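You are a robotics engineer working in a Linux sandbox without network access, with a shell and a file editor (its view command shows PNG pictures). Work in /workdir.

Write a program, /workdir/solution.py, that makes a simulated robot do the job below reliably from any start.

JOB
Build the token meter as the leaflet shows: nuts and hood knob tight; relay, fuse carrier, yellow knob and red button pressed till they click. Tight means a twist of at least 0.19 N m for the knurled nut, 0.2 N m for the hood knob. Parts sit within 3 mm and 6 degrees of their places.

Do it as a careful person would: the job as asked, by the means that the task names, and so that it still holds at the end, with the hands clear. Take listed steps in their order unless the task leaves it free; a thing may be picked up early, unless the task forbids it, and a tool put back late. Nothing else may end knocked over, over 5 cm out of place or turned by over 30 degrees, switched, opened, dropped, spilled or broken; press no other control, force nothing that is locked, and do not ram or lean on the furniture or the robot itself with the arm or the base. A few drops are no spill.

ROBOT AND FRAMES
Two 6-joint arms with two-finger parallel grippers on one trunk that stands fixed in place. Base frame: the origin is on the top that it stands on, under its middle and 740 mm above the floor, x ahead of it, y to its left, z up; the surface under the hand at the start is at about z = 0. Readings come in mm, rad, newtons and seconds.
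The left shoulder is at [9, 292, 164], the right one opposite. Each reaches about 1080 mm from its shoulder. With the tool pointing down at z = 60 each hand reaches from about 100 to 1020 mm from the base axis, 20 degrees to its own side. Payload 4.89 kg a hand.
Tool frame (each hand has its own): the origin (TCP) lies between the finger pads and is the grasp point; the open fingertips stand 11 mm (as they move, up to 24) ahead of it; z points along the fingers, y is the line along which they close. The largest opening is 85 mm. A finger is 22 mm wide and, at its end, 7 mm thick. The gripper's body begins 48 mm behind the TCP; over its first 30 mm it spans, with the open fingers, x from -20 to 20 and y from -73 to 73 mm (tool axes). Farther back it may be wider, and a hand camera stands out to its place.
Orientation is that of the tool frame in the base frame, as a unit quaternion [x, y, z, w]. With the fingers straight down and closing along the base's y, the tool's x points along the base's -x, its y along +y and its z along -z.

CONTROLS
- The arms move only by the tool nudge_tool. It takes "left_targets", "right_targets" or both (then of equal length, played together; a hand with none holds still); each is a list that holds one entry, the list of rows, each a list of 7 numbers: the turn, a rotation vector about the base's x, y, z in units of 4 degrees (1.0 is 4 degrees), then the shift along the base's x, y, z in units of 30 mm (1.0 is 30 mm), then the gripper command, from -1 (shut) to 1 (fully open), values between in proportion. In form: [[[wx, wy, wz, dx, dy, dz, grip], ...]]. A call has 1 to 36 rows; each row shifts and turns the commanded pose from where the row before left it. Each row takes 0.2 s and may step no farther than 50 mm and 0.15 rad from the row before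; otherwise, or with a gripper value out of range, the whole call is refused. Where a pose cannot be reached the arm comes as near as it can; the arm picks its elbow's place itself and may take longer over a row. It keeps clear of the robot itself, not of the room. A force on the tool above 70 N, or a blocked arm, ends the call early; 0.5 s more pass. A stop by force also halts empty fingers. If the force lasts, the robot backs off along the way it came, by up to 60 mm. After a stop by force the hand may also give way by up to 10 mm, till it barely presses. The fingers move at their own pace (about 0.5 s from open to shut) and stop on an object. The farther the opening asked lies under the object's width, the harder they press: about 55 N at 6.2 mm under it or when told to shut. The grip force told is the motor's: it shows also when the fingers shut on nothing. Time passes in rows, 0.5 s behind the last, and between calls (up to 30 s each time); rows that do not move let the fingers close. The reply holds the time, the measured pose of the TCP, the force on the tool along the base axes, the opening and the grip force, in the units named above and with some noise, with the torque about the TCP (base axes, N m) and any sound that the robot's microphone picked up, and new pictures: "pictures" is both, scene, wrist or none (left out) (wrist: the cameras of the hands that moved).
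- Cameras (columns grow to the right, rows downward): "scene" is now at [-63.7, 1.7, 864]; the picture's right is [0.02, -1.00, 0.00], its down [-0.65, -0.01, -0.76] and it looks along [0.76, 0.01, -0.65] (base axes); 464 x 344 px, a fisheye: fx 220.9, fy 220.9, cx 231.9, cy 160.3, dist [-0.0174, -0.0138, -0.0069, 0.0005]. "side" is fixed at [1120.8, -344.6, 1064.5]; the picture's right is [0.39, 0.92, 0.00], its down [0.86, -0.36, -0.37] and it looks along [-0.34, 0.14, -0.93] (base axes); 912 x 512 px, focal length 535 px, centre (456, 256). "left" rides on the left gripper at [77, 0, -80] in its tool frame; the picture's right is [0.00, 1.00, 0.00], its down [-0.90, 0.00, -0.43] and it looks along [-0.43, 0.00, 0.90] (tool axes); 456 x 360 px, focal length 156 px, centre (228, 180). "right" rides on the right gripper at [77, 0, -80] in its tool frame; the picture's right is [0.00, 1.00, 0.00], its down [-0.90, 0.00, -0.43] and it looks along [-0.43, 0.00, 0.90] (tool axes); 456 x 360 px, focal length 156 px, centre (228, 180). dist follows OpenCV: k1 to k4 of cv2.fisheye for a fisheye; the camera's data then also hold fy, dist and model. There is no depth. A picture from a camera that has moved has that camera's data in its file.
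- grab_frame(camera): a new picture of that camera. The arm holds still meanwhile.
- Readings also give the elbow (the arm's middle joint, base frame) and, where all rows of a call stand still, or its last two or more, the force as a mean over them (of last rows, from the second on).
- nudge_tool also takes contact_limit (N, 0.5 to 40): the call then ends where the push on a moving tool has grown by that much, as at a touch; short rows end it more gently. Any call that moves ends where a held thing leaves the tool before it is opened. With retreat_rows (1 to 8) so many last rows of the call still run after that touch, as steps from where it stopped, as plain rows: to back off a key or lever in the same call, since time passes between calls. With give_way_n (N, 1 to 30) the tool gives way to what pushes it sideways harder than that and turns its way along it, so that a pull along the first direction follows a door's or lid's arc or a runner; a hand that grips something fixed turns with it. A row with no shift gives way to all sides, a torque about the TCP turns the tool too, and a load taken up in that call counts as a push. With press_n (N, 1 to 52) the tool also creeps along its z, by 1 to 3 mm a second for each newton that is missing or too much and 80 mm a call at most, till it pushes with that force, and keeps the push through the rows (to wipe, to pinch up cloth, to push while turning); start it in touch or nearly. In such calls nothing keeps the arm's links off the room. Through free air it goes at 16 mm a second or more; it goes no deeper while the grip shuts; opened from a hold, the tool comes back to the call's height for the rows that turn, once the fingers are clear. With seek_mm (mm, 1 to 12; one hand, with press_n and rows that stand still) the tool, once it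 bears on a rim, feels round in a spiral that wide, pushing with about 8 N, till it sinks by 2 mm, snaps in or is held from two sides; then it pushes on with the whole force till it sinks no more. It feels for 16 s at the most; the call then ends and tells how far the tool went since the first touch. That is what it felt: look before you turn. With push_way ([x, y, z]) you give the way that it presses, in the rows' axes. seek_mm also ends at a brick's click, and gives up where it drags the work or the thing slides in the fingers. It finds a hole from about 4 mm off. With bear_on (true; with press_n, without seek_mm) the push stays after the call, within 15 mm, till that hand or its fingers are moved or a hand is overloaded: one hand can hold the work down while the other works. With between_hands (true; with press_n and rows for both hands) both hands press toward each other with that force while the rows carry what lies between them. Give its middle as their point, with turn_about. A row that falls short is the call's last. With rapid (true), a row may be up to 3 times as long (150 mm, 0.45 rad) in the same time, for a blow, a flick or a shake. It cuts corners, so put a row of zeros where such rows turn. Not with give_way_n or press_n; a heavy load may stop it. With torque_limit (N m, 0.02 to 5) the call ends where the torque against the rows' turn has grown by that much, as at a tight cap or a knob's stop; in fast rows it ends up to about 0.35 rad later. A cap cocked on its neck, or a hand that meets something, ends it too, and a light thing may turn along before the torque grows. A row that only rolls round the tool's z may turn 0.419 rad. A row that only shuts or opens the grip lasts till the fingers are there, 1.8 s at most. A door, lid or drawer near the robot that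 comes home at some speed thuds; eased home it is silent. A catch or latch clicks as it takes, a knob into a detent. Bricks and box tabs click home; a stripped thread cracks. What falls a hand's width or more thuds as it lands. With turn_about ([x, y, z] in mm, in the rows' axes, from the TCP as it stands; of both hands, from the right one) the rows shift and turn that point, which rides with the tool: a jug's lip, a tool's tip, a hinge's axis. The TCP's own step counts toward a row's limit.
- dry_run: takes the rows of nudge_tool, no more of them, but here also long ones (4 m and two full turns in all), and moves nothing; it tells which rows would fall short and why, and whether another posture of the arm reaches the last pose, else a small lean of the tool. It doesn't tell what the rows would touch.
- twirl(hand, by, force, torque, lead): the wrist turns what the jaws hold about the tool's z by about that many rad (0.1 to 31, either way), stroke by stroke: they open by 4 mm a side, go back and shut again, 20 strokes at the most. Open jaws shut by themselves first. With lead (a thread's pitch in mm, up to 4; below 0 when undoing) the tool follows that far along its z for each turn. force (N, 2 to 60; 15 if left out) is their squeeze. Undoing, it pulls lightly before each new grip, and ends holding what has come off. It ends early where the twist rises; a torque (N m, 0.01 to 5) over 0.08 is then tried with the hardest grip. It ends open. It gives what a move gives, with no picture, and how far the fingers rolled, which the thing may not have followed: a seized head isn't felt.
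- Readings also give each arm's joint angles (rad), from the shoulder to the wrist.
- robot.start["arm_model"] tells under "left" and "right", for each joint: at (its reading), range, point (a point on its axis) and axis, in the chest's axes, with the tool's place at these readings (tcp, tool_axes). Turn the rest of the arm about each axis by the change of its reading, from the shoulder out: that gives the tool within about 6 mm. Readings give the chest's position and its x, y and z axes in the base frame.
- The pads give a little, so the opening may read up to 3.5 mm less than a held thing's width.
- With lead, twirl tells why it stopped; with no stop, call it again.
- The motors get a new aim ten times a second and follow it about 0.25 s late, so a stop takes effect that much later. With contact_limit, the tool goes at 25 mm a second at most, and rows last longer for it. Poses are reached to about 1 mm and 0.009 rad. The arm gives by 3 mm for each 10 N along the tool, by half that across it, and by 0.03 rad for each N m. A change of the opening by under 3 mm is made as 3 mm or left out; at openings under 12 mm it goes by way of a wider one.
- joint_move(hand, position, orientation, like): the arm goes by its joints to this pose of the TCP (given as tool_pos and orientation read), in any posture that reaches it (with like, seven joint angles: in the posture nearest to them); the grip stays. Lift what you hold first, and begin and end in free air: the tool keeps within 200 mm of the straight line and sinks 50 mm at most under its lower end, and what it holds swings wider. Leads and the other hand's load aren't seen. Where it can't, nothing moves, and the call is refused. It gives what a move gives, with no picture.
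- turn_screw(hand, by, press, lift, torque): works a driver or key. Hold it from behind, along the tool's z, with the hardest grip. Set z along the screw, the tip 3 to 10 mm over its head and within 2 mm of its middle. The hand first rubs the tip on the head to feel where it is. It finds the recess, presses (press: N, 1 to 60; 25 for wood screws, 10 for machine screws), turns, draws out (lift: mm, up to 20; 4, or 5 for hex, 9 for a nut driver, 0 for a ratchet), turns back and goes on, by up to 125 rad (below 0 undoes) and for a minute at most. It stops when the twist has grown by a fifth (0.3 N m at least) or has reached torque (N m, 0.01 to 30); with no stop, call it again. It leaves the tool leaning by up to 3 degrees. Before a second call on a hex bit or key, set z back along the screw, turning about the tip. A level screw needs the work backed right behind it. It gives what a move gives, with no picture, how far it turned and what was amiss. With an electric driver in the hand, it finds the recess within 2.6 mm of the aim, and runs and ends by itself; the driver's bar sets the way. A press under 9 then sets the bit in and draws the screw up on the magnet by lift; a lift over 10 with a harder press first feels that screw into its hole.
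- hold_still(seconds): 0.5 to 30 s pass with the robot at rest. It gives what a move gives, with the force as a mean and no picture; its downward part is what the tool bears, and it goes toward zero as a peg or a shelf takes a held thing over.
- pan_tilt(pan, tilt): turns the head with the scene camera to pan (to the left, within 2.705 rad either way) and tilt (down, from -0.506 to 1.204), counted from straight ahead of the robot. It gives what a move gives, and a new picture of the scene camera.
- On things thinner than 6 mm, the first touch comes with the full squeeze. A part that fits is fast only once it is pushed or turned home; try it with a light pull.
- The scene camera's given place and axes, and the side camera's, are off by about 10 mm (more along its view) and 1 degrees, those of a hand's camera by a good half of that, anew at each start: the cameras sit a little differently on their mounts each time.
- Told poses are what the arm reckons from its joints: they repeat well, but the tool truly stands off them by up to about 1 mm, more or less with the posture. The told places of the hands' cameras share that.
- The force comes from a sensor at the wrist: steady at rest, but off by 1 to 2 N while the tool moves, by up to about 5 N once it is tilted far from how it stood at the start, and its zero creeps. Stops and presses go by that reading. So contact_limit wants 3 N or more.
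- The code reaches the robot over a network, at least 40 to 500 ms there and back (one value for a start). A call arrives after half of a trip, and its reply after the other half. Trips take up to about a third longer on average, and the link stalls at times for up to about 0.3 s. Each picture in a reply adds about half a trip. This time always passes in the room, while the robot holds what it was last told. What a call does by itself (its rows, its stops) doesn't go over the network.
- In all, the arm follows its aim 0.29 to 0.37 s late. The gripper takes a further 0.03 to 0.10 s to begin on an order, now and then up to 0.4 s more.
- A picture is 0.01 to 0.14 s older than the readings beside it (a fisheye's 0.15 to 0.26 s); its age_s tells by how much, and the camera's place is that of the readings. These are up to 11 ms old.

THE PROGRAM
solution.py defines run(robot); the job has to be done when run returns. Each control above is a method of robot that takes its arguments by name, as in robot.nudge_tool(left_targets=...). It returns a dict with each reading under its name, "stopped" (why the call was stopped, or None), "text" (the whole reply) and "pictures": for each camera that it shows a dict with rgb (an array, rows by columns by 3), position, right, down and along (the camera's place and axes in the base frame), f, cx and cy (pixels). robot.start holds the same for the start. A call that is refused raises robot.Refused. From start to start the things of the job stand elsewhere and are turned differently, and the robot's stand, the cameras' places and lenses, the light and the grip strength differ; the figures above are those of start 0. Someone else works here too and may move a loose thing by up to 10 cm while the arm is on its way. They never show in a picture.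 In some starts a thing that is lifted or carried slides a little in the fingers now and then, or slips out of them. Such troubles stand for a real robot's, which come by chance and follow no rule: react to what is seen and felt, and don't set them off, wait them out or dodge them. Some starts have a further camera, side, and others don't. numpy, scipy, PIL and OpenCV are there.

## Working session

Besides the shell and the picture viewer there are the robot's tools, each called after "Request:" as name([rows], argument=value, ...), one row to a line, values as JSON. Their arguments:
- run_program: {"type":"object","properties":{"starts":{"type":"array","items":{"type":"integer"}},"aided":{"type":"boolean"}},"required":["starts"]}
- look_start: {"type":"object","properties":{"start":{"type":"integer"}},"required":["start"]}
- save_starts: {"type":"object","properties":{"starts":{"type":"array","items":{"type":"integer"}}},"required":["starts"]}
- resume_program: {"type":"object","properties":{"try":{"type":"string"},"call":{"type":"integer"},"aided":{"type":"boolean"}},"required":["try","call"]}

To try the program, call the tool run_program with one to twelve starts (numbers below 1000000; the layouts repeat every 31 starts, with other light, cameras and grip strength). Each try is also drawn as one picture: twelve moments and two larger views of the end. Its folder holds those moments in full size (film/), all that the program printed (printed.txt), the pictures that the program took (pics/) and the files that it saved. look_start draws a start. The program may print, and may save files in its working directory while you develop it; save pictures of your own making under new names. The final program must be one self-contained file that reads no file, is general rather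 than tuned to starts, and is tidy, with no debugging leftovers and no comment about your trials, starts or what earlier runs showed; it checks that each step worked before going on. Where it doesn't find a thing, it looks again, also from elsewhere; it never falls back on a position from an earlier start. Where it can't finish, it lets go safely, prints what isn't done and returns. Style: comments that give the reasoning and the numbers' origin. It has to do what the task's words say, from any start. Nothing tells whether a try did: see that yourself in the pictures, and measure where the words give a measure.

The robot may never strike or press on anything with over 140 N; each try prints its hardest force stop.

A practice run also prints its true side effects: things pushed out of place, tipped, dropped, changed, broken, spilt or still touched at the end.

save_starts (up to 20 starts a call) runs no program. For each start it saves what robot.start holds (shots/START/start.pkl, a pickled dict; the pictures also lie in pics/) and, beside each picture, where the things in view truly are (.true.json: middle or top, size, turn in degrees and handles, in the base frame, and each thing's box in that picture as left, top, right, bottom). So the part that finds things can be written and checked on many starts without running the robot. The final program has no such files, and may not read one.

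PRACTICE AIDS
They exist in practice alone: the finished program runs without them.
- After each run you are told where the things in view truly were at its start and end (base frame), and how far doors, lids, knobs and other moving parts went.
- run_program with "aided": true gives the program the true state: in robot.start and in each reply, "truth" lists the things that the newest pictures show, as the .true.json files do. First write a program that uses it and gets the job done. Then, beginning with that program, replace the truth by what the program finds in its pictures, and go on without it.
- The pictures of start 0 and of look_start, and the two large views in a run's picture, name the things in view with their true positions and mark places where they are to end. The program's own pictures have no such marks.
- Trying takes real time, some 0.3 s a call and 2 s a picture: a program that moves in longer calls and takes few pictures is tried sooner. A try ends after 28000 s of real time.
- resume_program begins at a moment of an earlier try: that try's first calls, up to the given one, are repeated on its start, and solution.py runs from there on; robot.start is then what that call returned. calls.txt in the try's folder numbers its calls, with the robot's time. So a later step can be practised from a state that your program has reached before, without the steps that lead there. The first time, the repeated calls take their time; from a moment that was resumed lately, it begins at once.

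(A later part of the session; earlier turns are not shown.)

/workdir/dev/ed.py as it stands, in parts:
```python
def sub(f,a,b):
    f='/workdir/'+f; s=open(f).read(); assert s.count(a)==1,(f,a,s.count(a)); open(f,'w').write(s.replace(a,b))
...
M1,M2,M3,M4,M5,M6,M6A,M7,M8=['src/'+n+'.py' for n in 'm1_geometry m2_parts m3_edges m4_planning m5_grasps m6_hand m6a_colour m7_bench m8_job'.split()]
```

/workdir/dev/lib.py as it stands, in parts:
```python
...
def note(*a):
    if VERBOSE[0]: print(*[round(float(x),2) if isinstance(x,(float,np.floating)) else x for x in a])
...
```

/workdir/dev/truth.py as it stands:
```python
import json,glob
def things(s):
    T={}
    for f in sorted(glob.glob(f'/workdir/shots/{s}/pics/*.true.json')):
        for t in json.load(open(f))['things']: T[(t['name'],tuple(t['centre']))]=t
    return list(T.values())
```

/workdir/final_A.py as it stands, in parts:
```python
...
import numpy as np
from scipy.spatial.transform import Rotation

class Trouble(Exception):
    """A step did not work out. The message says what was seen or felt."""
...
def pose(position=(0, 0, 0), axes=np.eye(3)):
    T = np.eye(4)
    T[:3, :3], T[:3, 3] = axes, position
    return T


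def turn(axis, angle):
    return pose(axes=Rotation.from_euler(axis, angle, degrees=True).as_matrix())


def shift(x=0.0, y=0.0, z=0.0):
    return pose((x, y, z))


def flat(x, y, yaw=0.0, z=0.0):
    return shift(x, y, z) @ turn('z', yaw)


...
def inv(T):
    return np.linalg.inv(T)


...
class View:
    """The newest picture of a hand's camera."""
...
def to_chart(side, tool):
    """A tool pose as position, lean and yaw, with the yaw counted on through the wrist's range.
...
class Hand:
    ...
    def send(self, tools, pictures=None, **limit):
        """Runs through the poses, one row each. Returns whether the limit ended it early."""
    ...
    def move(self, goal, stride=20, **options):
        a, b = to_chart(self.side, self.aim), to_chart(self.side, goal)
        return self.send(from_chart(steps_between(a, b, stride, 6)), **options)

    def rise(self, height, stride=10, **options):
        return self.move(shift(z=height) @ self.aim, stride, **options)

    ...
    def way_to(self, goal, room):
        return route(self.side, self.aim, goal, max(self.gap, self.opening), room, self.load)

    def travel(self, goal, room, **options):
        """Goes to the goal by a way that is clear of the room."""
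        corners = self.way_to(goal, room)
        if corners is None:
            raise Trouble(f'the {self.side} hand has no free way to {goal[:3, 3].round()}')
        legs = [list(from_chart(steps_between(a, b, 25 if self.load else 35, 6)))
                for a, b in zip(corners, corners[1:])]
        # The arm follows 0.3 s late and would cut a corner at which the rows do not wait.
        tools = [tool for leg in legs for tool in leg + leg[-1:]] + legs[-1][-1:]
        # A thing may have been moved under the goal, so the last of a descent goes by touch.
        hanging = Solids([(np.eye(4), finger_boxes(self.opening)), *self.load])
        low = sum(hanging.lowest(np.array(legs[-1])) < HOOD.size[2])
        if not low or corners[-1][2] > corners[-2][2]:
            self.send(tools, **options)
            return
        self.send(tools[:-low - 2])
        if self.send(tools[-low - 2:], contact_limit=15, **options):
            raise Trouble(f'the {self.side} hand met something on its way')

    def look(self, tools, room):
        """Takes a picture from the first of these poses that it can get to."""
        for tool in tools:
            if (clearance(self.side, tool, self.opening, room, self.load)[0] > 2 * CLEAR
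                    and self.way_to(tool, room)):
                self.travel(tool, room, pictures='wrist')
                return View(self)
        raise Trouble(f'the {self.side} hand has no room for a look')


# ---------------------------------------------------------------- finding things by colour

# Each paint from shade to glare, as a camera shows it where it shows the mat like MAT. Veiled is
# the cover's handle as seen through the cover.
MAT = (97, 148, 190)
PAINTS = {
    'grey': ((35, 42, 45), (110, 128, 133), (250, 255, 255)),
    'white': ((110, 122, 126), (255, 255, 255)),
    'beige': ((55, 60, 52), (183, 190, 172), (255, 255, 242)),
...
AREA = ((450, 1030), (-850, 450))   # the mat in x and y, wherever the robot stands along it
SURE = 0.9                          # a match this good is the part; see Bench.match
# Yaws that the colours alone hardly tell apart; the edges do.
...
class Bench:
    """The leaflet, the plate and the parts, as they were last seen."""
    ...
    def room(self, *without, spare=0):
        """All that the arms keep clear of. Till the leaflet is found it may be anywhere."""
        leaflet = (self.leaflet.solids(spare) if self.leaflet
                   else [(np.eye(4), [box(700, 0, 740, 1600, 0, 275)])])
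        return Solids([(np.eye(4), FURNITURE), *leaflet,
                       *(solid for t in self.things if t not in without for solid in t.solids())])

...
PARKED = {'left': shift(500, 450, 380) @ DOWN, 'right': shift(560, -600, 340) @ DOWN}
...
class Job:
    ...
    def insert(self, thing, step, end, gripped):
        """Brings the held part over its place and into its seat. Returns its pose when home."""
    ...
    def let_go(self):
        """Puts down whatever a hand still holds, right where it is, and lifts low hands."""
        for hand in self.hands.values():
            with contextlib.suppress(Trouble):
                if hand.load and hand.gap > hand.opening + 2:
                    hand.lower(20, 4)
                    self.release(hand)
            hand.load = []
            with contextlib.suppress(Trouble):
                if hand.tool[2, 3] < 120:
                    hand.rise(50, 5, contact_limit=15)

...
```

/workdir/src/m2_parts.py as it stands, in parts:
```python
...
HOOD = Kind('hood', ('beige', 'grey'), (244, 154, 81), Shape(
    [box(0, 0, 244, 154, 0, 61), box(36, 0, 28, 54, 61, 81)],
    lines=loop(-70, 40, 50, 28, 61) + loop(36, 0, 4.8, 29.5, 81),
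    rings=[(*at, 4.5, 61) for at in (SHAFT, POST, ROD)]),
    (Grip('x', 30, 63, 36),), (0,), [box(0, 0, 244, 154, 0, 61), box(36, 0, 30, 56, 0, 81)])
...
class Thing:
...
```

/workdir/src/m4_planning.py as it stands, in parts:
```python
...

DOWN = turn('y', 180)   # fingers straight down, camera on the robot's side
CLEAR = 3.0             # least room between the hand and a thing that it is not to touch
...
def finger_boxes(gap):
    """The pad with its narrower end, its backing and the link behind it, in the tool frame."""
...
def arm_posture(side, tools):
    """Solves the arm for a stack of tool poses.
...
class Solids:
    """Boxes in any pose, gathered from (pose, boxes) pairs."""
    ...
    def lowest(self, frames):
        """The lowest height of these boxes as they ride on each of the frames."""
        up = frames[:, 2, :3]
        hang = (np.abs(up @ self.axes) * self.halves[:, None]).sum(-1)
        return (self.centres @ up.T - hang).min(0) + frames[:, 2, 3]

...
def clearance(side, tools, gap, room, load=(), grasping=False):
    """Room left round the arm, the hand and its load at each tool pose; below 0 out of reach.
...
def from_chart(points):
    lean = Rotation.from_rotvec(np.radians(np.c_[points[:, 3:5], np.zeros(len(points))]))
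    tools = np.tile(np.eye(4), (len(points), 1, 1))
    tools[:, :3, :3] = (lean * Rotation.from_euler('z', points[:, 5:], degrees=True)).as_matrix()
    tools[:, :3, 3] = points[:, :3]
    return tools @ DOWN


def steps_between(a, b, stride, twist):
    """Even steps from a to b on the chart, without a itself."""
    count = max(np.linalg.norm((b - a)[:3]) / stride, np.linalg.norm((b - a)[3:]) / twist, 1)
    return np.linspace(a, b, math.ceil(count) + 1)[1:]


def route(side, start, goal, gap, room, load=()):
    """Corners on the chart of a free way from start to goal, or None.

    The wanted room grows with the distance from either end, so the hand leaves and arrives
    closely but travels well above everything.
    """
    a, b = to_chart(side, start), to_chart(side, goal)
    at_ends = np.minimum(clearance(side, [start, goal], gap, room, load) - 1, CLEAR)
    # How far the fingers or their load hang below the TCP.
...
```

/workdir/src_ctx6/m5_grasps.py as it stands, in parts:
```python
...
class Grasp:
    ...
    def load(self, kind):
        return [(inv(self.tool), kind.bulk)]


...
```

```bash
cd /workdir && ls runs/026_start137/pics | tail -12; cat runs/026_start137/pics/$(ls runs/026_start137/pics | grep json | tail -1); echo; ls runs/026_start137/film; cat dev/mkstate.py | head -60; cat build.py; cat dev/hooks.py | head -120
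```

```text
813_right.json
813_right.png
815_right.json
815_right.png
816_right.json
816_right.png
818_right.json
818_right.png
824_right.json
824_right.png
826_right.json
826_right.png
{"position": [570.2, 118.0, 228.2], "right": [-0.6889, 0.7248, -0.0021], "down": [0.5927, 0.565, 0.5741], "along": [0.4173, 0.3943, -0.8189], "f": 156.4, "cx": 228.0, "cy": 180.0, "age_s": 0.111}
00_0s.png
01_52s.png
02_174s.png
03_246s.png
04_348s.png
05_642s.png
06_884s.png
07_1359s.png
08_1594s.png
09_1864s.png
10_2296s.png
11_2630s.png
import pickle,sys,numpy as np
f=open(f'/workdir/runs/{sys.argv[1]}/state.pkl','rb')
def plain(x):
    if isinstance(x,np.ndarray): return x.tolist()
    if isinstance(x,np.generic): return x.item()
    if isinstance(x,dict): return {k:plain(v) for k,v in x.items()}
    if isinstance(x,(list,tuple)): return [plain(v) for v in x]
    return x
while True:
    st=pickle.load(f)
    if st['k']==int(sys.argv[2]) and st.get('what','step')=='step': break
st.pop('truth',0)
open('/workdir/dev/state.py','w').write('STATE='+repr(plain(st))+'\n'); print('call',st['calls'])
import glob,sys,re
mode=sys.argv[1]
src=''.join(open(f).read() for f in sorted(glob.glob('/workdir/src/m*.py')))
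if mode=='final':
    src=''.join(l for l in src.splitlines(True) if not l.rstrip().endswith('#D'))
else:
    src+=open('/workdir/dev/hooks.py').read()
    for f in sys.argv[2:]: src+='\n'+open('/workdir/dev/'+f).read()
compile(src,'solution.py','exec')
open('/workdir/solution.py','w').write(src)
print(len(src.splitlines()),'lines')


# ---- DEV HOOKS
import pickle, time as _time, traceback, base64, zlib
np.set_printoptions(precision=2, suppress=True, linewidth=200)
_LOG = []
CALLS = [0]
VIEWS = []; DETAIL = []
def note(*a):
    with open('log.txt', 'a') as f:
        print(f'[{CALLS[0]}]', *[round(float(x), 2) if isinstance(x, (float, np.floating)) else x for x in a], file=f)
def six(T): return np.r_[T[:3, 3], Rotation.from_matrix(T[:3, :3]).as_rotvec(degrees=True)]
def keep(tag, view, **more):
    ok, png = cv2.imencode('.png', view.rgb.astype(np.uint8))
    with open('views.pkl', 'ab') as f:
        pickle.dump(dict(tag=tag, call=CALLS[0], png=png, told=view.told, mount=view.hand.mount, tool=view.tool, gap=view.gap, side=view.hand.side, f=view.focal, **more), f)
class Spy:
    def __init__(self, robot): self._r = robot; self.start = robot.start; self.Refused = robot.Refused; self.truth = robot.start.get('truth')
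    def __getattr__(self, name):
        fn = getattr(self._r, name)
        def call(**kw):
            r = fn(**kw); CALLS[0] += 1
            if r.get('truth'): self.truth = r['truth']
            side = kw.get('hand') or ('left' if 'left_targets' in kw else 'right')
            opts = {k: v for k, v in kw.items() if 'targets' not in k}
            rows = kw.get(side + '_targets')
            with open('text.txt', 'a') as f: print(f'[{CALLS[0]}]', name, opts, r['text'], file=f)
            if side + '_tool_pos' in r:
                sounds = [l for l in r['text'].split('\n') if 'heard' in l or 'first touch' in l or 'rolled' in l]
                note('   ', name[:5], side[0], len(rows[0]) if rows else '', opts or '', 't', r['time_s'], r[side + '_tool_pos'], 'F', r[side + '_ft_force'], 'gap', r[side + '_finger_gap'], r[side + '_grip_force'], (r['stopped'] or '').split(': ',1)[-1].split(';')[0], sounds or '')
            return r
        return call
def dump(job,what='step',**more):
    b=job.bench
    st=dict(what=what,k=len(STEPS)-len(job.to_do),calls=CALLS[0],things=[(t.kind.name,t.pose,t.fitted,t.lost) for t in b.things],leaflet=b.leaflet.pose,hands={s:(h.mount,h.aim,h.opening) for s,h in job.hands.items()},truth=job.hands['right'].robot.truth,**more)
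    with open('state.pkl','ab') as f: pickle.dump(st,f)
KINDS_BY_NAME={k.name:k for k in [*(s.kind for s in STEPS),PLATE,LEAFLET]}
def restore(job):
    st=STATE; b=job.bench; b.things=[Thing(KINDS_BY_NAME[n],np.array(T),f,u) for n,T,f,u in st['things']]; b.plate=next(t for t in b.things if t.kind is PLATE); b.leaflet=Thing(LEAFLET,np.array(st['leaflet']))
    for s,(m,a,o) in st['hands'].items(): h=job.hands[s]; h.mount,h.opening,h.aim=np.array(m),o,np.array(a)
    CALLS[0]=st['calls']; job.to_do=job.to_do[st['k']:]
```

```bash
cd /workdir && cat > dev/k1.py <<'E'
import sys,json,glob,importlib.util,numpy as np
np.set_printoptions(precision=1,suppress=True,linewidth=200)
spec=importlib.util.spec_from_file_location('S','/workdir/final_A.py'); S=importlib.util.module_from_spec(spec); sys.modules['S']=S; spec.loader.exec_module(S)
def tool_of(f):
    d=json.load(open(f)); A=np.array([d['right'],d['down'],d['along']]).T
    cam=S.pose(d['position'],S.Rotation.from_matrix(A).as_matrix())
    M=S.pose((77,0,-80),S.Rotation.from_matrix(np.array([[0,1,0],[-0.9,0,-0.43],[-0.43,0,0.9]]).T).as_matrix())
    return cam@S.inv(M)
if __name__=='__main__':
    fs=sorted(glob.glob(f'/workdir/runs/{sys.argv[1]}/pics/*_[rl]*.json'),key=lambda f:int(f.split('/')[-1].split('_')[0]))
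    for f in fs:
        n=int(f.split('/')[-1].split('_')[0])
        if int(sys.argv[2])<=n<=int(sys.argv[3]):
            T=tool_of(f); side='right' if 'right' in f else 'left'
            print(n,side,S.to_chart(side,T))
E
python3 dev/k1.py 026_start137 780 900; ls runs/026_start143/pics | wc -l;  python3 dev/k1.py 026_start143 0 2000 | awk 'NR>60' | head -120
```

```text
780 left [777.8  28.   27.2   0.   -0.   49.5]
787 right [788.   -8.7 178.1  -0.2  -0.1 -39.9]
789 left [918.3 220.9 209.1   0.1 -20.1  -0.1]
791 left [945.4 221.3  77.5   1.7  -4.3  20.9]
793 left [949.9 222.1  67.8   1.7  -4.4  20.9]
797 left [948.9 222.1  29.2   1.8  -4.9  20.9]
806 right [740.   51.  177.4  -0.1  -0.3   0.2]
807 right [706.2 -99.4 178.3  -0.1  -0.3   0.2]
809 left [679.5 226.8 180.4   0.    0.   -0.2]
811 right [ 825.3 -146.7  177.3   -0.1   -0.3    0.2]
812 right [ 780.8 -135.1  117.8    0.2   -0.1   90.1]
813 right [ 781.1 -158.5  117.2   -0.2   -0.1  -89.9]
815 right [ 736.9 -122.8  137.5    0.3    0.   150.2]
816 right [617.3 270.8 141.3   8.3  -6.4  53.5]
818 right [599.1 246.7 125.1   8.3  -6.4  53.6]
824 right [602.7 245.3  87.7   8.4  -6.3  53.6]
826 right [634.9 179.3 162.    6.5  -7.   43.6]
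998
211 right [ 681.3 -263.3  180.3   -0.1    0.2    0.2]
213 right [ 634.  -166.5   33.8  -45.1    1.    88.6]
216 right [ 632.5 -229.5   67.2  -45.1   -0.3   90.3]
222 right [ 636.  -232.6   25.7  -45.1    0.6   89.2]
229 right [ 712.2 -246.2  180.1   -0.1   -0.    -0.1]
231 right [ 662.7 -176.    92.9   -0.3   -0.3   90.6]
234 right [ 663.9 -240.8   83.4   -0.3   -0.3   91.1]
239 right [ 666.6 -245.2   43.     0.1    0.2   90.1]
242 right [ 825.4 -291.    72.3   -0.     0.1    0.8]
260 right [ 890.1 -290.   101.8    0.     0.2    0.3]
261 right [ 706.1 -492.1  180.4   -0.     0.2    0.3]
263 right [ 727.6 -446.3   46.1  -26.3   36.8   35.3]
266 right [ 687.  -475.1   65.3  -27.    36.4   36.3]
271 right [ 689.4 -479.8   25.1  -26.2   36.5   35.3]
278 right [ 743.9 -425.6  180.3   -0.1    0.3    0.1]
281 right [ 632.2 -422.7   90.3    0.4   -0.5 -179.7]
284 right [ 696.6 -423.2   80.6    0.1   -0.1 -183.3]
289 right [ 697.9 -425.9   40.5    0.1   -0.1 -179.6]
292 right [ 826.9 -256.2   70.5   -0.1    0.4    0.6]
304 right [ 831.2 -250.6  180.1   -0.1    0.     0.1]
305 right [ 785.7 -238.8  120.3   -0.1   -0.1   90. ]
306 right [ 785.6 -263.   119.8   -0.     0.   -89.9]
308 right [ 741.7 -226.9  140.3    0.1   -0.   150.2]
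309 right [ 872.2 -259.4  187.6    0.1    0.     0.2]
311 right [ 828.7 -248.9  137.8   -0.2    0.2   90. ]
312 right [ 828.6 -270.3  137.6    0.2   -0.2  -90. ]
314 right [ 868.6 -261.9   93.3    0.1  -24.6    0. ]
315 right [ 831.5 -224.7   93.4   24.9   -0.    90.2]
317 right [ 814.4 -269.5  123.8  -12.6   21.5 -149.8]
319 right [ 848.7 -293.4   93.2  -21.8  -12.4  -59.8]
320 right [ 891.9 -260.    98.6   -0.5   -0.6   -1.4]
324 right [ 827.9 -259.    88.3    0.1   -0.9   -0.9]
328 right [ 827.  -258.6   46.7   -0.4   -1.5   -0.9]
335 right [ 917.7 -400.7  200.4   -0.1   -9.8    0.2]
336 right [ 909.8 -391.3  136.8    0.2   -0.1   89.8]
338 right [ 910.2 -411.5  136.9   -0.1   -0.2  -89.8]
340 right [ 949.5 -404.4   76.     0.2  -24.8   -0. ]
341 right [ 912.4 -366.9   75.9   24.9   -0.1   90.2]
344 right [ 863.1 -432.2   50.3   -5.2    8.8 -149.8]
345 right [ 912.5 -441.3   76.1  -24.9   -0.1  -90.1]
346 right [ 876.2 -461.2   48.8   38.9  -23.1 -120.5]
349 right [ 901.6 -418.    66.5   38.8  -22.9 -120.4]
354 right [ 901.3 -416.9   28.3   38.6  -23.3 -121. ]
362 right [ 686.9 -265.5  180.3   -0.     0.3    0.1]
364 right [ 640.8 -174.1   32.2  -45.    -0.4   90.6]
368 right [ 641.4 -238.    64.9  -45.    -0.    90.1]
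372 right [ 640.6 -236.8   25.1  -45.1   -0.5   90.5]
379 right [ 717.4 -249.9  179.4   -0.1    0.2    0.2]
380 right [ 662.7 -191.5  179.5   -0.1    0.2    0.2]
382 right [ 738.6 -248.4   90.2   -0.1   -0.1    0.6]
385 right [ 674.7 -249.1   79.8   -0.     0.2    1.2]
390 right [ 672.  -249.3   40.5   -0.     0.2   -0.3]
393 right [ 831.2 -250.7  179.2   -0.1   -0.1    0.2]
394 right [ 831.5 -264.7  119.2   -0.    -0.    29.9]
395 right [ 838.2 -211.3  119.6   -0.1    0.     0.3]
396 right [ 743.2 -225.7  140.4    0.1   -0.2  149.9]
397 right [ 831.2 -255.7  188.7    0.1   -0.1    0.2]
398 right [ 837.3 -296.   139.5    0.1   -0.1    0.3]
399 right [ 837.4 -216.1  138.9    0.1   -0.1    0.3]
400 right [ 797.9 -234.6  101.8   12.2  -21.9   30. ]
401 right [ 765.1 -216.   101.3   24.9   -0.3   89.9]
403 right [ 731.7 -273.6  101.2  -12.4   21.6 -149.7]
405 right [ 745.8 -287.6  101.1  -21.6   12.4 -119.7]
406 right [ 766.5 -321.4   97.4    0.2    0.   -89.9]
409 right [ 766.5 -256.7   86.7    0.2    0.   -90. ]
413 right [ 765.3 -254.7   47.    -0.3    0.   -90. ]
420 right [ 919.3 -281.9  202.8    0.1   -9.9    0.1]
422 right [ 911.3 -272.7  139.2    0.2    0.1   90.1]
423 right [ 911.5 -293.9  139.4    0.     0.1  -89.9]
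425 right [ 950.7 -285.    78.5    0.   -25.1    0.1]
426 right [ 913.8 -247.7   78.2   24.9    0.2   90.2]
429 right [ 872.5 -309.1   84.1   -5.2    8.8 -149.9]
431 right [ 933.7 -318.9   77.9  -21.7  -12.6  -59.7]
432 right [ 914.1 -351.    92.6   -0.1    0.1  -90.3]
436 right [ 914.2 -285.7   81.7   -0.1    0.   -89.3]
441 right [ 911.2 -281.7   40.5    0.4    0.1  -89.8]
444 right [ 829.4 -262.9   71.7    0.    -0.1   -0.1]
459 right [ 895.3 -262.7   97.9    0.    -0.1   -0.1]
460 right [ 851.7 -456.6  179.9    0.    -0.1   -0. ]
462 right [ 771.5 -404.3   74.6    0.1    0.   124.9]
465 right [ 809.2 -457.7   64.9   -0.    -0.   125.5]
472 right [ 806.4 -453.8   24.7    0.     0.   125.5]
475 right [ 751.4 -199.5   85.4    0.1   -0.3   90.2]
483 right [ 751.4 -179.8   82.6    0.1   -0.2   90.2]
484 right [ 862.2 -593.6  179.3    0.     0.     0.3]
486 right [ 881.2 -577.    82.2    0.1   -0.2   15.1]
489 right [ 818.4 -593.6   72.6    0.1   -0.2   15.1]
494 right [ 816.7 -591.3   33.1   -0.4    0.3   15.1]
497 right [ 830.9 -250.7  179.3   -0.1    0.2    0.1]
499 right [ 786.6 -238.7  119.6   -0.3   -0.    90.1]
501 right [ 786.7 -262.8  119.9   -0.     0.   -90. ]
503 right [ 742.1 -226.3  140.2   -0.2   -0.1  150. ]
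504 right [ 809.8 -316.7  179.9    0.2    0.    -0. ]
505 right [ 809.4 -331.2  130.     0.1    0.3   30. ]
506 right [ 809.1 -302.   130.     0.     0.3  -29.7]
508 right [ 691.4 -300.6   88.3  -12.1  -21.5  -29.9]
510 right [ 667.1 -241.5   60.8   25.1   -0.2   89.9]
513 right [ 626.2 -310.9   61.   -12.6   21.6 -149.9]
514 right [ 665.5 -334.3   60.6  -24.9    0.1  -89.9]
515 right [ 757.1 -299.1  117.   -20.1  -34.4  -30.1]
517 right [ 773.7 -328.1  116.4   39.9   -0.    90.2]
520 right [ 728.5 -336.1   63.3   -4.9    8.7 -150. ]
521 right [ 774.4 -291.   116.6  -40.    -0.2  -89.9]
523 right [ 690.8 -474.6   34.9    0.2   -9.8    0. ]
525 right [ 630.1 -429.5   60.2   24.9    0.1   89.8]
528 right [ 621.6 -480.2   88.8  -19.9   34.7 -150.1]
529 right [ 630.6 -484.7   88.7  -39.7    0.1  -90. ]
530 right [ 766.5 -114.3  168.1    0.     0.2   -0.2]
531 right [ 872.5 -104.7  199.9    0.1  -19.8    0.1]
532 right [ 914.2 -414.1  183.2    0.    -9.8    0.2]
534 right [ 737.2 -433.5  168.6   -0.1    0.3    0.2]
536 left [735.5 298.7 168.9  -0.2  -0.2  -0.2]
537 left [912.  369.6 183.   -0.2 -10.   -0.2]
540 right [ 715.6 -285.7   63.7   -0.2   -9.8   -0.1]
542 right [ 662.7 -240.9   61.5   24.7    0.1   89.8]
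545 right [ 621.6 -311.1   61.1  -12.5   21.5 -149.9]
546 right [ 661.5 -334.1   61.5  -24.8    0.   -90.1]
548 right [ 831.4 -344.    77.5    0.   -24.6    0.1]
549 right [ 785.5 -316.8  104.9   25.     0.    90. ]
552 right [ 744.4 -366.1   77.9  -12.4   21.5 -149.7]Exception ignored on flushing sys.stdout:
BrokenPipeError: [Errno 32] Broken pipe
```

```bash
cd /workdir && grep -n "" runs/026_start143/calls.txt | sed -n 440,475p | cut -c1-80 | tr '\n' ';'; python3 - <<'E'
from PIL import Image, ImageDraw
import glob
ns=[494,497,499,501,503,504,505,506,508]
W=Image.new('RGB',(456*3,360*3))
for i,n in enumerate(ns):
    im=Image.open(f'/workdir/runs/026_start143/pics/{n}_right.png').convert('RGB'); ImageDraw.Draw(im).text((4,4),str(n),fill=(255,0,0)); W.paste(im,(456*(i%3),360*(i//3)))
W.save('/tmp/m.png')
E
```

```text
440:440 1372.7 s nudge_tool;441:441 1374.1 s nudge_tool;442:442 1375.8 s nudge_tool;443:443 1379.5 s nudge_tool;444:444 1383.1 s nudge_tool;445:445 1387.5 s nudge_tool;446:446 1395.7 s nudge_tool;447:447 1396.9 s nudge_tool;448:448 1405.2 s nudge_tool;449:449 1408.3 s nudge_tool;450:450 1415.3 s nudge_tool;451:451 1417.7 s nudge_tool;452:452 1421.0 s nudge_tool;453:453 1424.0 s nudge_tool;454:454 1426.6 s nudge_tool;455:455 1432.7 s nudge_tool;456:456 1436.4 s nudge_tool;457:457 1444.5 s nudge_tool;458:458 1447.2 s nudge_tool;459:459 1450.8 s nudge_tool;460:460 1454.4 s nudge_tool;461:461 1462.8 s nudge_tool;462:462 1469.0 s nudge_tool;463:463 1477.2 s nudge_tool;464:464 1479.8 s nudge_tool;465:465 1482.2 s nudge_tool;466:466 1487.0 s nudge_tool;467:467 1495.9 s nudge_tool;468:468 1499.4 s nudge_tool;469:469 1504.6 s nudge_tool;470:470 1508.3 s nudge_tool;471:471 1516.5 s nudge_tool;472:472 1519.3 s nudge_tool;473:473 1521.9 s nudge_tool;474:474 1525.9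 s nudge_tool;475:475 1535.1 s nudge_tool;
```

View /tmp/m.png

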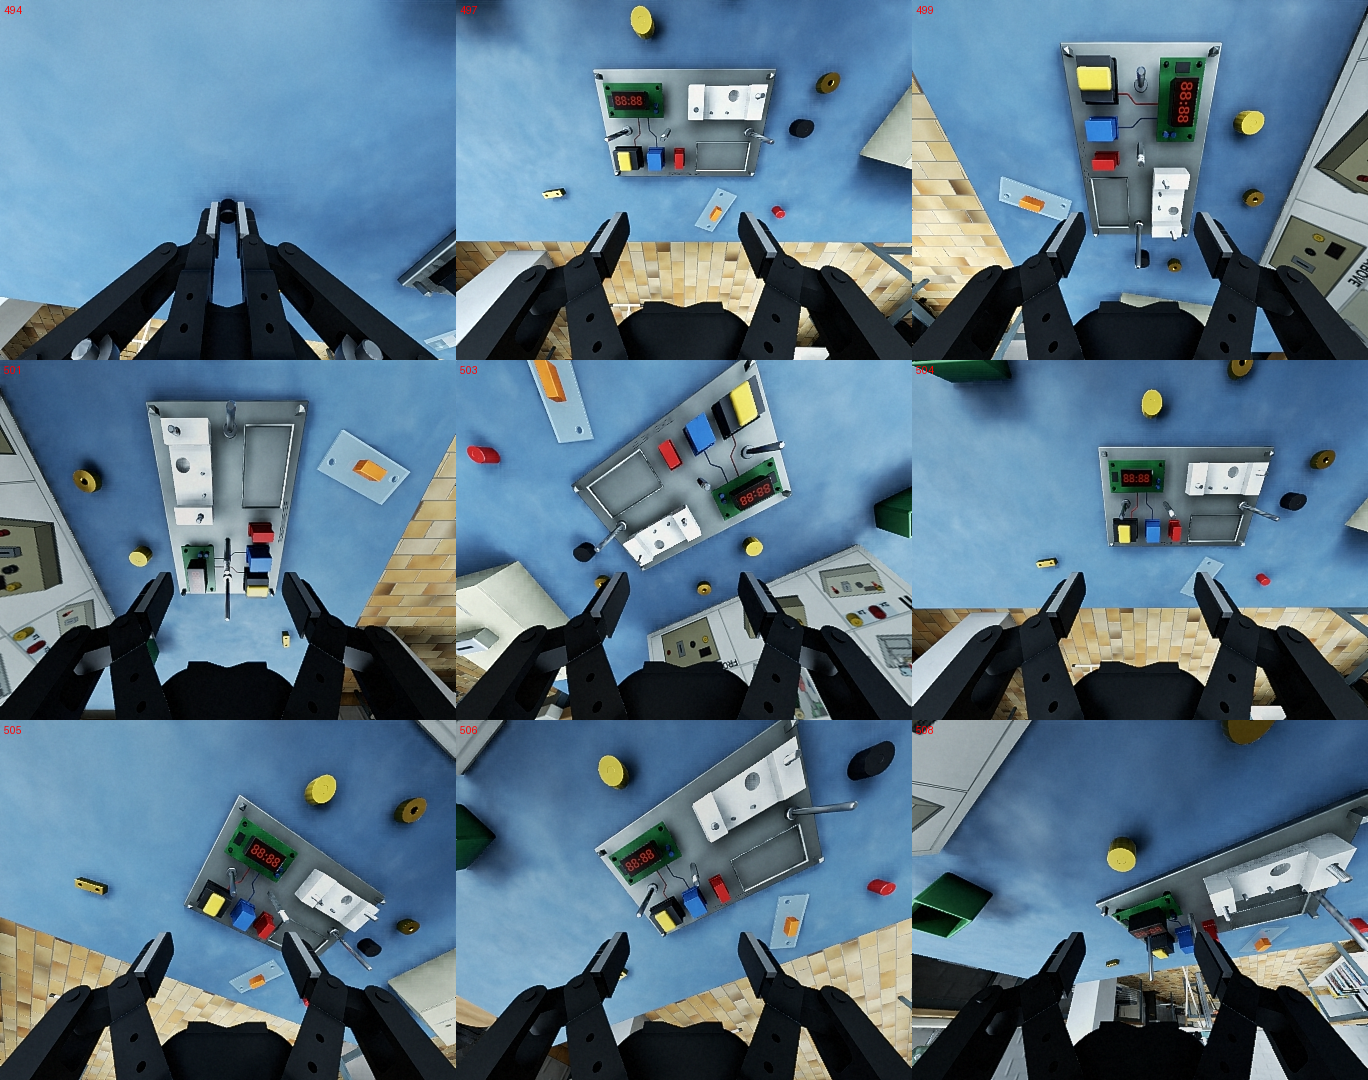

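```bash
cd /workdir && cat dev/sl2.py; export OMP_NUM_THREADS=1 OPENBLAS_NUM_THREADS=1; python3 dev/sl2.py 2>&1 | tail -80
```

```text
import re,glob,numpy as np,sys
for f in sorted(glob.glob('/workdir/runs/0[2-9]*/log.txt')):
    run=f.split('/')[-2]
    if run[:3]<sys.argv[1]: continue
    L=open(f).read().splitlines(); plan=grip=last=None
    for i,l in enumerate(L):
        m=re.match(r'\[(\d+)\] plan (\D+?) (right|left) (\d+) \S+ (\w+) [^\[]*\[([^\]]*)\]',l)
        if m: plan=m
        m=re.match(r'\[(\d+)\]\s+nudge (\w) (\d+) (.*?)t ([\d.]+) \[([^\]]*)\].*gap ([\d.]+) ([\d.]+)',l)
        if m:
            if float(m[8])>30 and (not last or float(last[8])<30): grip=m
            last=m
        if 'TROUBLE the part slipped' in l:
            p=np.array(last[6].split(','),float); g=np.array(grip[6].split(','),float); res='?'
            for k in L[i:]:
                m=re.match(r'\[(\d+)\] identify (\D+) (-?[\d.]+) \[([^\]]*)\] \[([^\]]*)\]',k)
                if m and float(m[3])>1.1: q=np.array(m[4].split(),float); res=f'went {np.hypot(*(q[:2]-p[:2])):4.0f} z{q[2]:.0f} up {m[5]}'; break
                if 'not found' in k: res='LOST'; break
            print(run[:3],run[-3:],f'{last[1]:>4} {plan[2][-9:]:>9} {last[2]} lean {plan[4]:>2} dt {float(last[5])-float(grip[5]):4.1f} rise {p[2]-g[2]:4.0f} carried {np.hypot(*(p-g)[:2]):4.0f}',res)
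Traceback (most recent call last):
  File "/workdir/dev/sl2.py", line 4, in <module>
    if run[:3]<sys.argv[1]: continue
               ~~~~~~~~^^^
IndexError: list index out of range
```

```bash
cd /workdir && cat > dev/k2.py <<'E'
from k1 import *
T=tool_of('/workdir/runs/026_start137/pics/826_right.json'); G=tool_of('/workdir/runs/026_start137/pics/824_right.json')
hood=S.flat(634,226,144); held=S.inv(G)@hood
b=S.Bench(); b.leaflet=S.Thing(S.LEAFLET,S.flat(517,-178,6))
print(S.to_chart('right',T), (T@held)[:3,3])
b.things=[S.Thing(S.PLATE,S.flat(785,-150,90),True)]
print('no hood',S.clearance('right',T,30,b.room()), S.route('right',T,S.PARKED['right'],30,b.room()) is not None)
b.things.append(S.Thing(S.HOOD,T@held))
print('hood in fingers',S.clearance('right',T,30,b.room()), S.route('right',T,S.PARKED['right'],30,b.room()) is not None)
U=S.shift(z=50)@T
print('risen',S.clearance('right',U,30,b.room()), S.route('right',U,S.PARKED['right'],30,b.room()) is not None)
E
cd dev && python3 k2.py
```

```text
[634.9 179.3 162.    6.5  -7.   43.6] [661.3 153.8  74.3]
no hood [57.7] True
hood in fingers [0.] False
risen [31.9] True
```

```bash
cd /workdir && python3 dev/sl2.py 020 2>&1 | tail -90; ls runs | tr '\n' ' ' | cut -c1-2500
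```

```text
020 103  396 urled nut l lean  0 dt  3.1 rise   40 carried    0 ?
020 104   89     relay r lean 45 dt  5.4 rise   56 carried   24 ?
020 104  108     relay r lean 45 dt  4.4 rise   15 carried   46 ?
020 104  154     relay r lean  0 dt  4.8 rise   51 carried   63 ?
020 105   43 ansformer r lean  0 dt  7.7 rise   36 carried  111 ?
020 106   64 mer board r lean  0 dt  4.3 rise   80 carried   21 LOST
020 108  342 auge rail r lean  0 dt  2.6 rise   41 carried    0 LOST
020 108  848 auge rail r lean  0 dt  5.2 rise   57 carried  125 LOST
021 110  203 e carrier r lean 45 dt  6.3 rise   50 carried   40 went   83 z0 up 1. 0. 0.
021 110  320 e carrier r lean  0 dt  1.9 rise   27 carried    0 went    0 z-0 up 0. 0. 1.
021 111  111 ansformer r lean  0 dt  6.6 rise  109 carried  128 went  141 z-1 up  0.  0. -1.
021 111 1061 urled nut l lean  5 dt  2.4 rise   40 carried    0 went   56 z-0 up  0.  0. -1.
021 113   28 ansformer r lean  0 dt  2.4 rise   40 carried    0 went   32 z-0 up 0. 0. 1.
021 113  532 auge rail r lean  1 dt  3.7 rise   80 carried    1 went   10 z-0 up 0. 0. 1.
021 113  715 urled nut r lean 20 dt  4.2 rise   51 carried   45 went   33 z3 up 0. 0. 1.
021 113  864  cash cup r lean  0 dt  2.1 rise   34 carried    0 went    1 z-0 up 0. 0. 1.
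021 113 1013      hood l lean  0 dt  6.9 rise   52 carried   36 went   37 z-1 up 0. 0. 1.
021 114   29 ansformer r lean  0 dt  2.6 rise   39 carried    1 went    0 z-0 up 0. 0. 1.
021 114   52 ansformer r lean  0 dt  4.3 rise   50 carried   23 went   21 z-0 up 0. 0. 1.
021 114  382 e carrier r lean 45 dt  6.0 rise   35 carried    4 went   73 z0 up -1.  0.  0.
021 114  415 e carrier r lean  0 dt  5.6 rise   79 carried   61 went  104 z0 up -1.  0.  0.
021 114  505 e carrier r lean 45 dt  8.5 rise   55 carried   43 went   84 z0 up  0. -1.  0.
021 114  707 ken track r lean  0 dt  5.3 rise  110 carried   27 went   28 z-0 up 0. 0. 1.
022 118   63 llow knob r lean 45 dt  2.3 rise   34 carried    0 went   14 z0 up  0.  0. -1.
023 120   38 ansformer r lean 15 dt  1.9 rise   31 carried    0 went    4 z-0 up 0. 0. 1.
023 120  501 urled nut l lean 25 dt  5.0 rise   51 carried  113 went   25 z-0 up 0. 0. 1.
023 123   31 ansformer r lean  0 dt  7.7 rise   49 carried  155 went  145 z0 up -1.  0.  0.
023 123  320 e carrier r lean 45 dt  5.7 rise   35 carried    1 went   38 z4 up -1.  0.  0.
023 124  271 auge rail r lean  0 dt  3.1 rise   40 carried    0 went   21 z-0 up 0. 0. 1.
023 129  715 hood knob r lean  0 dt  4.4 rise  109 carried   39 went  120 z0 up -1.  0.  0.
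023 129  740 hood knob l lean 45 dt  5.1 rise   49 carried   17 LOST
023 130   47 ansformer r lean  0 dt  5.2 rise   51 carried  153 went   42 z0 up -1.  0.  0.
023 130  791 ed button l lean  0 dt  6.2 rise   71 carried  271 went  161 z-4 up 0. 0. 1.
023 130  872      hood l lean  0 dt  6.9 rise   50 carried   73 went   49 z-4 up 0. 0. 1.
002_start1 004_start0 005_start0 006_start0 007_start0 008_start0 009_start0 009_start11 009_start16 009_start23 010_start0 010_start5 011_start0 011_start1 011_start10 011_start11 011_start2 011_start3 011_start4 011_start5 011_start6 011_start7 011_start8 011_start9 012_start0 012_start3 013_start3 014_start3 015_start3 016_start0 016_start1 016_start10 016_start11 016_start12 016_start2 016_start4 016_start5 016_start6 016_start7 016_start8 016_start9 017_start0 017_start2 018_start0 018_start1 018_start10 018_start5 018_start8 019_start100 019_start101 019_start102 020_start103 020_start104 020_start105 020_start106 020_start107 020_start108 021_start110 021_start111 021_start112 021_start113 021_start114 021_start115 022_start116 022_start117 022_start118 023_start120 023_start121 023_start122 023_start123 023_start124 023_start125 023_start126 023_start127 023_start128 023_start129 023_start130 023_start131 024_start129 025_start123 025_start130 026_start132 026_start133 026_start134 026_start135 026_start136 026_start137 026_start138 026_start139 026_start140 026_start141 026_start142 026_start143 
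```

```bash
cd /workdir && cp -r src src_ctx11 && cat dev/ed.py && cat dev/t2.py | head -60 && grep -n "AREA" src/*.py | head -20
```

```text
def sub(f,a,b):
    f='/workdir/'+f; s=open(f).read(); assert s.count(a)==1,(f,a,s.count(a)); open(f,'w').write(s.replace(a,b))
def between(f,a,b,new):
    f='/workdir/'+f; s=open(f).read(); i=s.index(a); j=s.index(b,i) if b else len(s); open(f,'w').write(s[:i]+new+s[j:])
M1,M2,M3,M4,M5,M6,M6A,M7,M8=['src/'+n+'.py' for n in 'm1_geometry m2_parts m3_edges m4_planning m5_grasps m6_hand m6a_colour m7_bench m8_job'.split()]
from lib import *
for s in range(int(sys.argv[1]),int(sys.argv[2])):
    W,plate,leaf=true_world(s); t0=time.time(); n=0; line=[]
    LF=Thing(LEAFLET,leaf).solids()+[(np.eye(4),FURNITURE)]
    for st in STEPS:
        th=[t for t in W if t.kind is st.kind and not t.fitted][0]
        if 'FLIP' in sys.argv and th.kind in (RELAY,FUSE): th.pose=flat(*th.pose[:2,3])@rests(th.kind)[1]
        fits=list(fitting_choices(st.kind,plate@st.place,Solids(LF)))
        room=Solids(LF+[(plate,PLATE.bulk)]+[(t.pose,t.kind.bulk) for t in W if t is not th])
        txt=''; p0=th.pose[:2,3]
        for k in range(5):
            try: g,end,fin=next(Transfers(th,fits,room).options())
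            except (StopIteration,IndexError) as e: txt+=' FAIL'; break
            r=route(g.side,shift(z=40)@th.pose@g.tool,shift(z=95 if fin else 20)@end@g.tool,g.width,room,[(inv(g.tool),st.kind.bulk)])
            txt+=f' {g.side[0]}{math.degrees(math.acos(min(1,-(th.pose@g.tool)[2,2]))):.0f}'+('' if r else 'NOROUTE')+('' if fin else f'>{end[0,3]:.0f},{end[1,3]:.0f}'); th.pose=end
            n+=1
            if fin: break
        th.pose=plate@st.place; th.fitted=True
        if txt.count('>')>(2 if th.kind in (RELAY,FUSE) else 1) or 'FAIL' in txt or 'NOROUTE' in txt or th.kind is HOOD: line.append(f'{st.kind.name[-6:]}({p0[0]:.0f},{p0[1]:.0f}){txt}')
    print(s,n,round(time.time()-t0),' | '.join(line),flush=True)
src/m7_bench.py:5:AREA = ((450, 1030), (-850, 450))   # the mat in x and y, wherever the robot stands along it
src/m7_bench.py:116:                score, thing.pose = self.find(thing, views, AREA, ways)
src/m8_job.py:114:            score, leaflet.pose = self.bench.find(leaflet, views, ((330, 800), AREA[1]), [shift()])
src/m8_job.py:187:        for area in (around(at, 250), AREA, AREA):
src/m8_job.py:188:            views = (self.survey() if area is AREA
```

```bash
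cd /workdir && cat > /tmp/e1.py <<'E'
import sys; sys.path.insert(0,'/workdir/dev')
from ed import *
sub(M1,"from scipy.spatial.transform import Rotation","from scipy.ndimage import maximum_filter1d\nfrom scipy.sparse.csgraph import dijkstra\nfrom scipy.spatial.distance import cdist\nfrom scipy.spatial.transform import Rotation")
sub(M7,"AREA = ((450, 1030), (-850, 450))   # the mat in x and y, wherever the robot stands along it\nSURE = 0.9                          # a match","SURE = 0.9   # a match")
sub(M4,"DOWN = turn('y', 180)   # fingers","AREA = ((450, 1030), (-850, 450))   # the mat in x and y, wherever the robot stands along it\nDOWN = turn('y', 180)   # fingers")
between(M4,"def route(",None,'''def hanging(gap, load, tools):
    """How far the fingers or their load hang below the TCP in each of these poses."""
    return tools[:, 2, 3] - Solids([(np.eye(4), finger_boxes(gap)), *load]).lowest(tools)


def low_way(side, a, b, at_ends, gap, room, load):
    """Corners on the chart of the way on which a load has least far to fall, or None.

    A round part that falls from high up, or on to the meter, may roll off the table. So each point
    of a grid gets the least height that leaves 15 mm of room, and a step costs as much as that
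    height, more so near the table's far edge. The hand turns in step with its progress.
    """
    grid = np.array([a[:2], b[:2], *itertools.product(*(range(*span, 16) for span in AREA))])
    grid = grid[cdist(grid, grid[:2]).sum(1) < math.dist(*grid[:2]) + 200]
    away = cdist(grid, grid[:2])
    points = a + away[:, :1] / away.sum(1, keepdims=True) * (b - a)
    points[:, :2] = grid
    hang = hanging(gap, load, from_chart(points))
    need, free = np.minimum((at_ends + 0.4 * away).min(1), 15), np.arange(len(grid)) < 2
    for height in range(20, 150, 12):
        if not free.all():
            points[~free, 2] = hang[~free] + height
            free[~free] = clearance(side, from_chart(points[~free]), gap, room, load) > need[~free]
    points, hang = points[free], hang[free]
    heights, steps = points[:, 2] - hang, cdist(points[:, :2], points[:, :2])
    costs = ((steps + np.abs(heights - heights[:, None])) * np.maximum(heights, heights[:, None])
             * (1 + 100 / np.maximum(AREA[0][1] - points[:, 0], 30)))
    onward = dijkstra(costs * (steps < 23), indices=1, return_predecessors=True)[1]
    if onward[0] < 0:
        return None
    way = [0]
    while way[-1] != 1:
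        way.append(onward[way[-1]])
    # The hand is up one point before it has to be, and stays up one point longer.
    points[way, 2] = hang[way] + maximum_filter1d(heights[way], 3)
    return [a, *points[[0, *way, 1]], b]


def route(side, start, goal, gap, room, load=()):
    """Corners on the chart of a free way from start to goal, or None.

    The wanted room grows with the distance from either end, so the hand leaves and arrives
    closely. An empty hand travels well above everything. The arm follows 0.3 s late and would cut
    a sharp corner, so such a corner is given twice, for a row's wait.
    """
    a, b = to_chart(side, start), to_chart(side, goal)
    at_ends = np.minimum(clearance(side, [start, goal], gap, room, load) - 1, CLEAR)
    hang, reach = max(hanging(gap, load, np.array([start, goal]))), math.dist(a[:2], b[:2])

    def is_free(corners, wanted):
        for p, q in zip(corners, corners[1:]):
            points = steps_between(p, q, 12, 4)
            need = np.minimum((at_ends + 0.12 * cdist(points, [a, b])).min(1), wanted)
            if (clearance(side, from_chart(points), gap, room, load) < need).any():
                return False
        return True

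    def raised(p, z):
        return np.r_[p[:2], max(p[2], z), p[3:]]

    def drawn_in(p, z):
        return raised(p, z) - (0.4 * max(z - p[2], 0), 0, 0, 0, 0, 0)

    def candidates():
        if reach < 60 or min(a[2], b[2]) > hang + 110:
            yield []
        for z in hang + np.array((30, 50, 80, 110, 150, 200, 270)[0 if load else 3:]):
            yield [raised(a, z), raised(b, z)]
            yield [drawn_in(a, z), drawn_in(b, z)]
        random = np.random.default_rng(0)
        for _ in range(150):
            p, q = (end + random.normal((0, 0, 50, 0, 0, 0), (25, 25, 30, 6, 6, 10))
                    for end in (a, b))
            yield [p, random.normal(raised((a + b) / 2, 220), (60, 60, 50, 10, 10, 25)), q]

    corners = low_way(side, a, b, at_ends, gap, room, load) if load and reach > 30 else None
    if corners and is_free(corners, 2 * CLEAR):
        return corners
    if load: note('NO LOW WAY', corners is not None, reach)  #D
    for wanted in (20, 2 * CLEAR, 0.2):
        for between in candidates():
            if is_free([a, *between, b], wanted):
                return [a, *(corner for corner in between for _ in range(2)), b]
    return None
''')
between(M6,"    def travel(self",None,'''    def travel(self, goal, room, **options):
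        """Goes to the goal by a way that is clear of the room."""
        corners = self.way_to(goal, room)
        if corners is None:
            raise Trouble(f'the {self.side} hand has no free way to {goal[:3, 3].round()}')
        self.go_along(corners, **options)

    def go_along(self, corners, **options):
        legs = [from_chart(steps_between(a, b, 25 if self.load else 35, 6))
                for a, b in zip(corners, corners[1:])]
        last = legs[-1]
        # Two more rows let the arm catch up before the readings and the picture.
        tools = [*itertools.chain(*legs), last[-1], last[-1]]
        # A thing may have been moved under the goal, so the last of a descent goes by touch.
        low = sum(last[:, 2, 3] - hanging(self.opening, self.load, last) < HOOD.size[2])
        if not low or corners[-1][2] > corners[-2][2]:
            self.send(tools, **options)
            return
        self.send(tools[:-low - 2])
        if self.send(tools[-low - 2:], contact_limit=15, **options):
            raise Trouble(f'the {self.side} hand met something on its way')

    def look(self, tools, room):
        """Takes a picture from the first of these poses that it can get to."""
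        for tool in tools:
            if clearance(self.side, tool, self.opening, room, self.load)[0] > 2 * CLEAR:
                corners = self.way_to(tool, room)
                if corners:
                    self.go_along(corners, pictures='wrist')
                    return View(self)
        raise Trouble(f'the {self.side} hand has no room for a look')

    def back_off(self):
        """Feels its way up. An arm that is nearly stretched draws in, lest its elbow drop."""
        stretched = arm_posture(self.side, self.aim[None])[2][0] < 30
        self.move(shift(-20 * stretched, 0, 50) @ self.aim, 5, contact_limit=15)
''')
sub(M8,'''        """Puts down whatever a hand still holds, right where it is, and lifts low hands."""''','''        """Puts down what a hand still holds, right there, and lifts a low or hemmed-in hand."""''')
sub(M8,'''                if hand.tool[2, 3] < 120:
                    hand.rise(50, 5, contact_limit=15)''','''                # A part that has slipped is still taken to hang between the fingers.
                if hand.tool[2, 3] < 120 or not hand.way_to(PARKED[hand.side], self.bench.room()):
                    hand.back_off()''')
E
python3 /tmp/e1.py && python3 build.py dev && head -30 dev/lib.py && cat dev/mv2.py | head -30
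```

```text
2217 lines
import glob,pickle,time,sys
sys.path.insert(0,'/workdir/dev')
for f in sorted(glob.glob('/workdir/src/m*.py')): exec(compile(open(f).read(),f,'exec'))
from truth import things
np.set_printoptions(precision=2,suppress=True,linewidth=170)
KIND={'cash cup':CUP,'fuse carrier':FUSE,'gauge rail':RAIL,'hood knob':HOOD_KNOB,'knurled nut':NUT,'meter hood':HOOD,'minutes knob':MINUTES_KNOB,'relay':RELAY,'return button':BUTTON,'round magnet':MAGNET,'timer board':BOARD,'token track':TRACK,'track cover':COVER,'transformer':TRANSFORMER}
PL=pickle.load(open('/workdir/dev/plates.pkl','rb'))
def true_world(s):
    s%=31; out=[];leaf=None
    for t in things(s):
        x,y,z=t['centre']
        if 'leaflet' in t['name']: leaf=flat(x,y,t['yaw']-90); continue
        k=KIND[t['name']]; T=flat(x,y,t['yaw'])
        if t['tilt']: T=T@resting(k,turn('y',-90))
        out.append(Thing(k,T))
    plate=flat(785,min((-150,-200,-250),key=lambda y:abs(y-PL[s][1])),90)
    return out,plate,leaf
def six(T): return np.r_[T[:3,3],Rotation.from_matrix(T[:3,:3]).as_rotvec(degrees=True)]
VERBOSE=[False]; DETAIL=[]
def note(*a):
    if VERBOSE[0]: print(*[round(float(x),2) if isinstance(x,(float,np.floating)) else x for x in a])
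def keep(*a,**k): pass
def dump(*a,**k): pass
# random moves by 'someone': how often has the planner no way?  mv2.py seed count
from lib import *
def world(s,k):
    things,plate,leaf=true_world(s); b=Bench(); b.leaflet=Thing(LEAFLET,leaf); b.plate=Thing(PLATE,plate,True); b.things=[b.plate,*things]
    for step in STEPS[:k]:
        th=next(t for t in b.loose() if t.kind is step.kind); th.pose=b.base_of(step).pose@step.place; th.fitted=True
        if step.kind is HOOD: b.close_meter()
    return b,next(t for t in b.loose() if t.kind is STEPS[k].kind)
def plan_all(b,th,step,n=4):
    place=b.base_of(step).pose@step.place
    fits=list(fitting_choices(step.kind,place,b.room(*b.things))); txt=''
    for k in range(n):
        t0=time.time()
        o=next((o for spare in (0,-5) for o in Transfers(th,fits,b.room(th,spare=spare)).options()),None)
        if o is None: return txt+f' FAIL({time.time()-t0:.0f}s)'
        g,end,fin=o; tool=th.pose@g.tool
        txt+=f' {g.side[0]}{math.degrees(math.acos(min(1,-tool[2,2]))):.0f} w{g.width:.0f} p{g.play:.0f} ({time.time()-t0:.0f}s)'+('' if fin else f'>{end[0,3]:.0f},{end[1,3]:.0f},{end[2,2]:.0f}')
        th.pose=end
        if fin: return txt
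    return txt+' LONG'
def cases(seed,count):
    rng=np.random.default_rng(seed); n=0
    while n<count:
        s,k=int(rng.integers(31)),int(rng.integers(15)); b,th=world(s,k); a=rng.uniform(0,2*np.pi); r=rng.uniform(60,100)
        T=shift(r*math.cos(a),r*math.sin(a))@shift(*th.pose[:3,3])@turn('z',rng.uniform(-30,30))@pose(axes=th.pose[:3,:3])
        if extent(th.kind,T)[1][0]>1050 or T[0,3]>1020 or b.room(th).distance_to_solids(Solids([(np.eye(4),th.kind.bulk)]),T[None])[0]<10: continue
        n+=1; th.pose=T; yield n,s,k,b,th
if __name__=='__main__':
    only=[int(a) for a in sys.argv[3:]]
    for n,s,k,b,th in cases(int(sys.argv[1]),int(sys.argv[2])):
```

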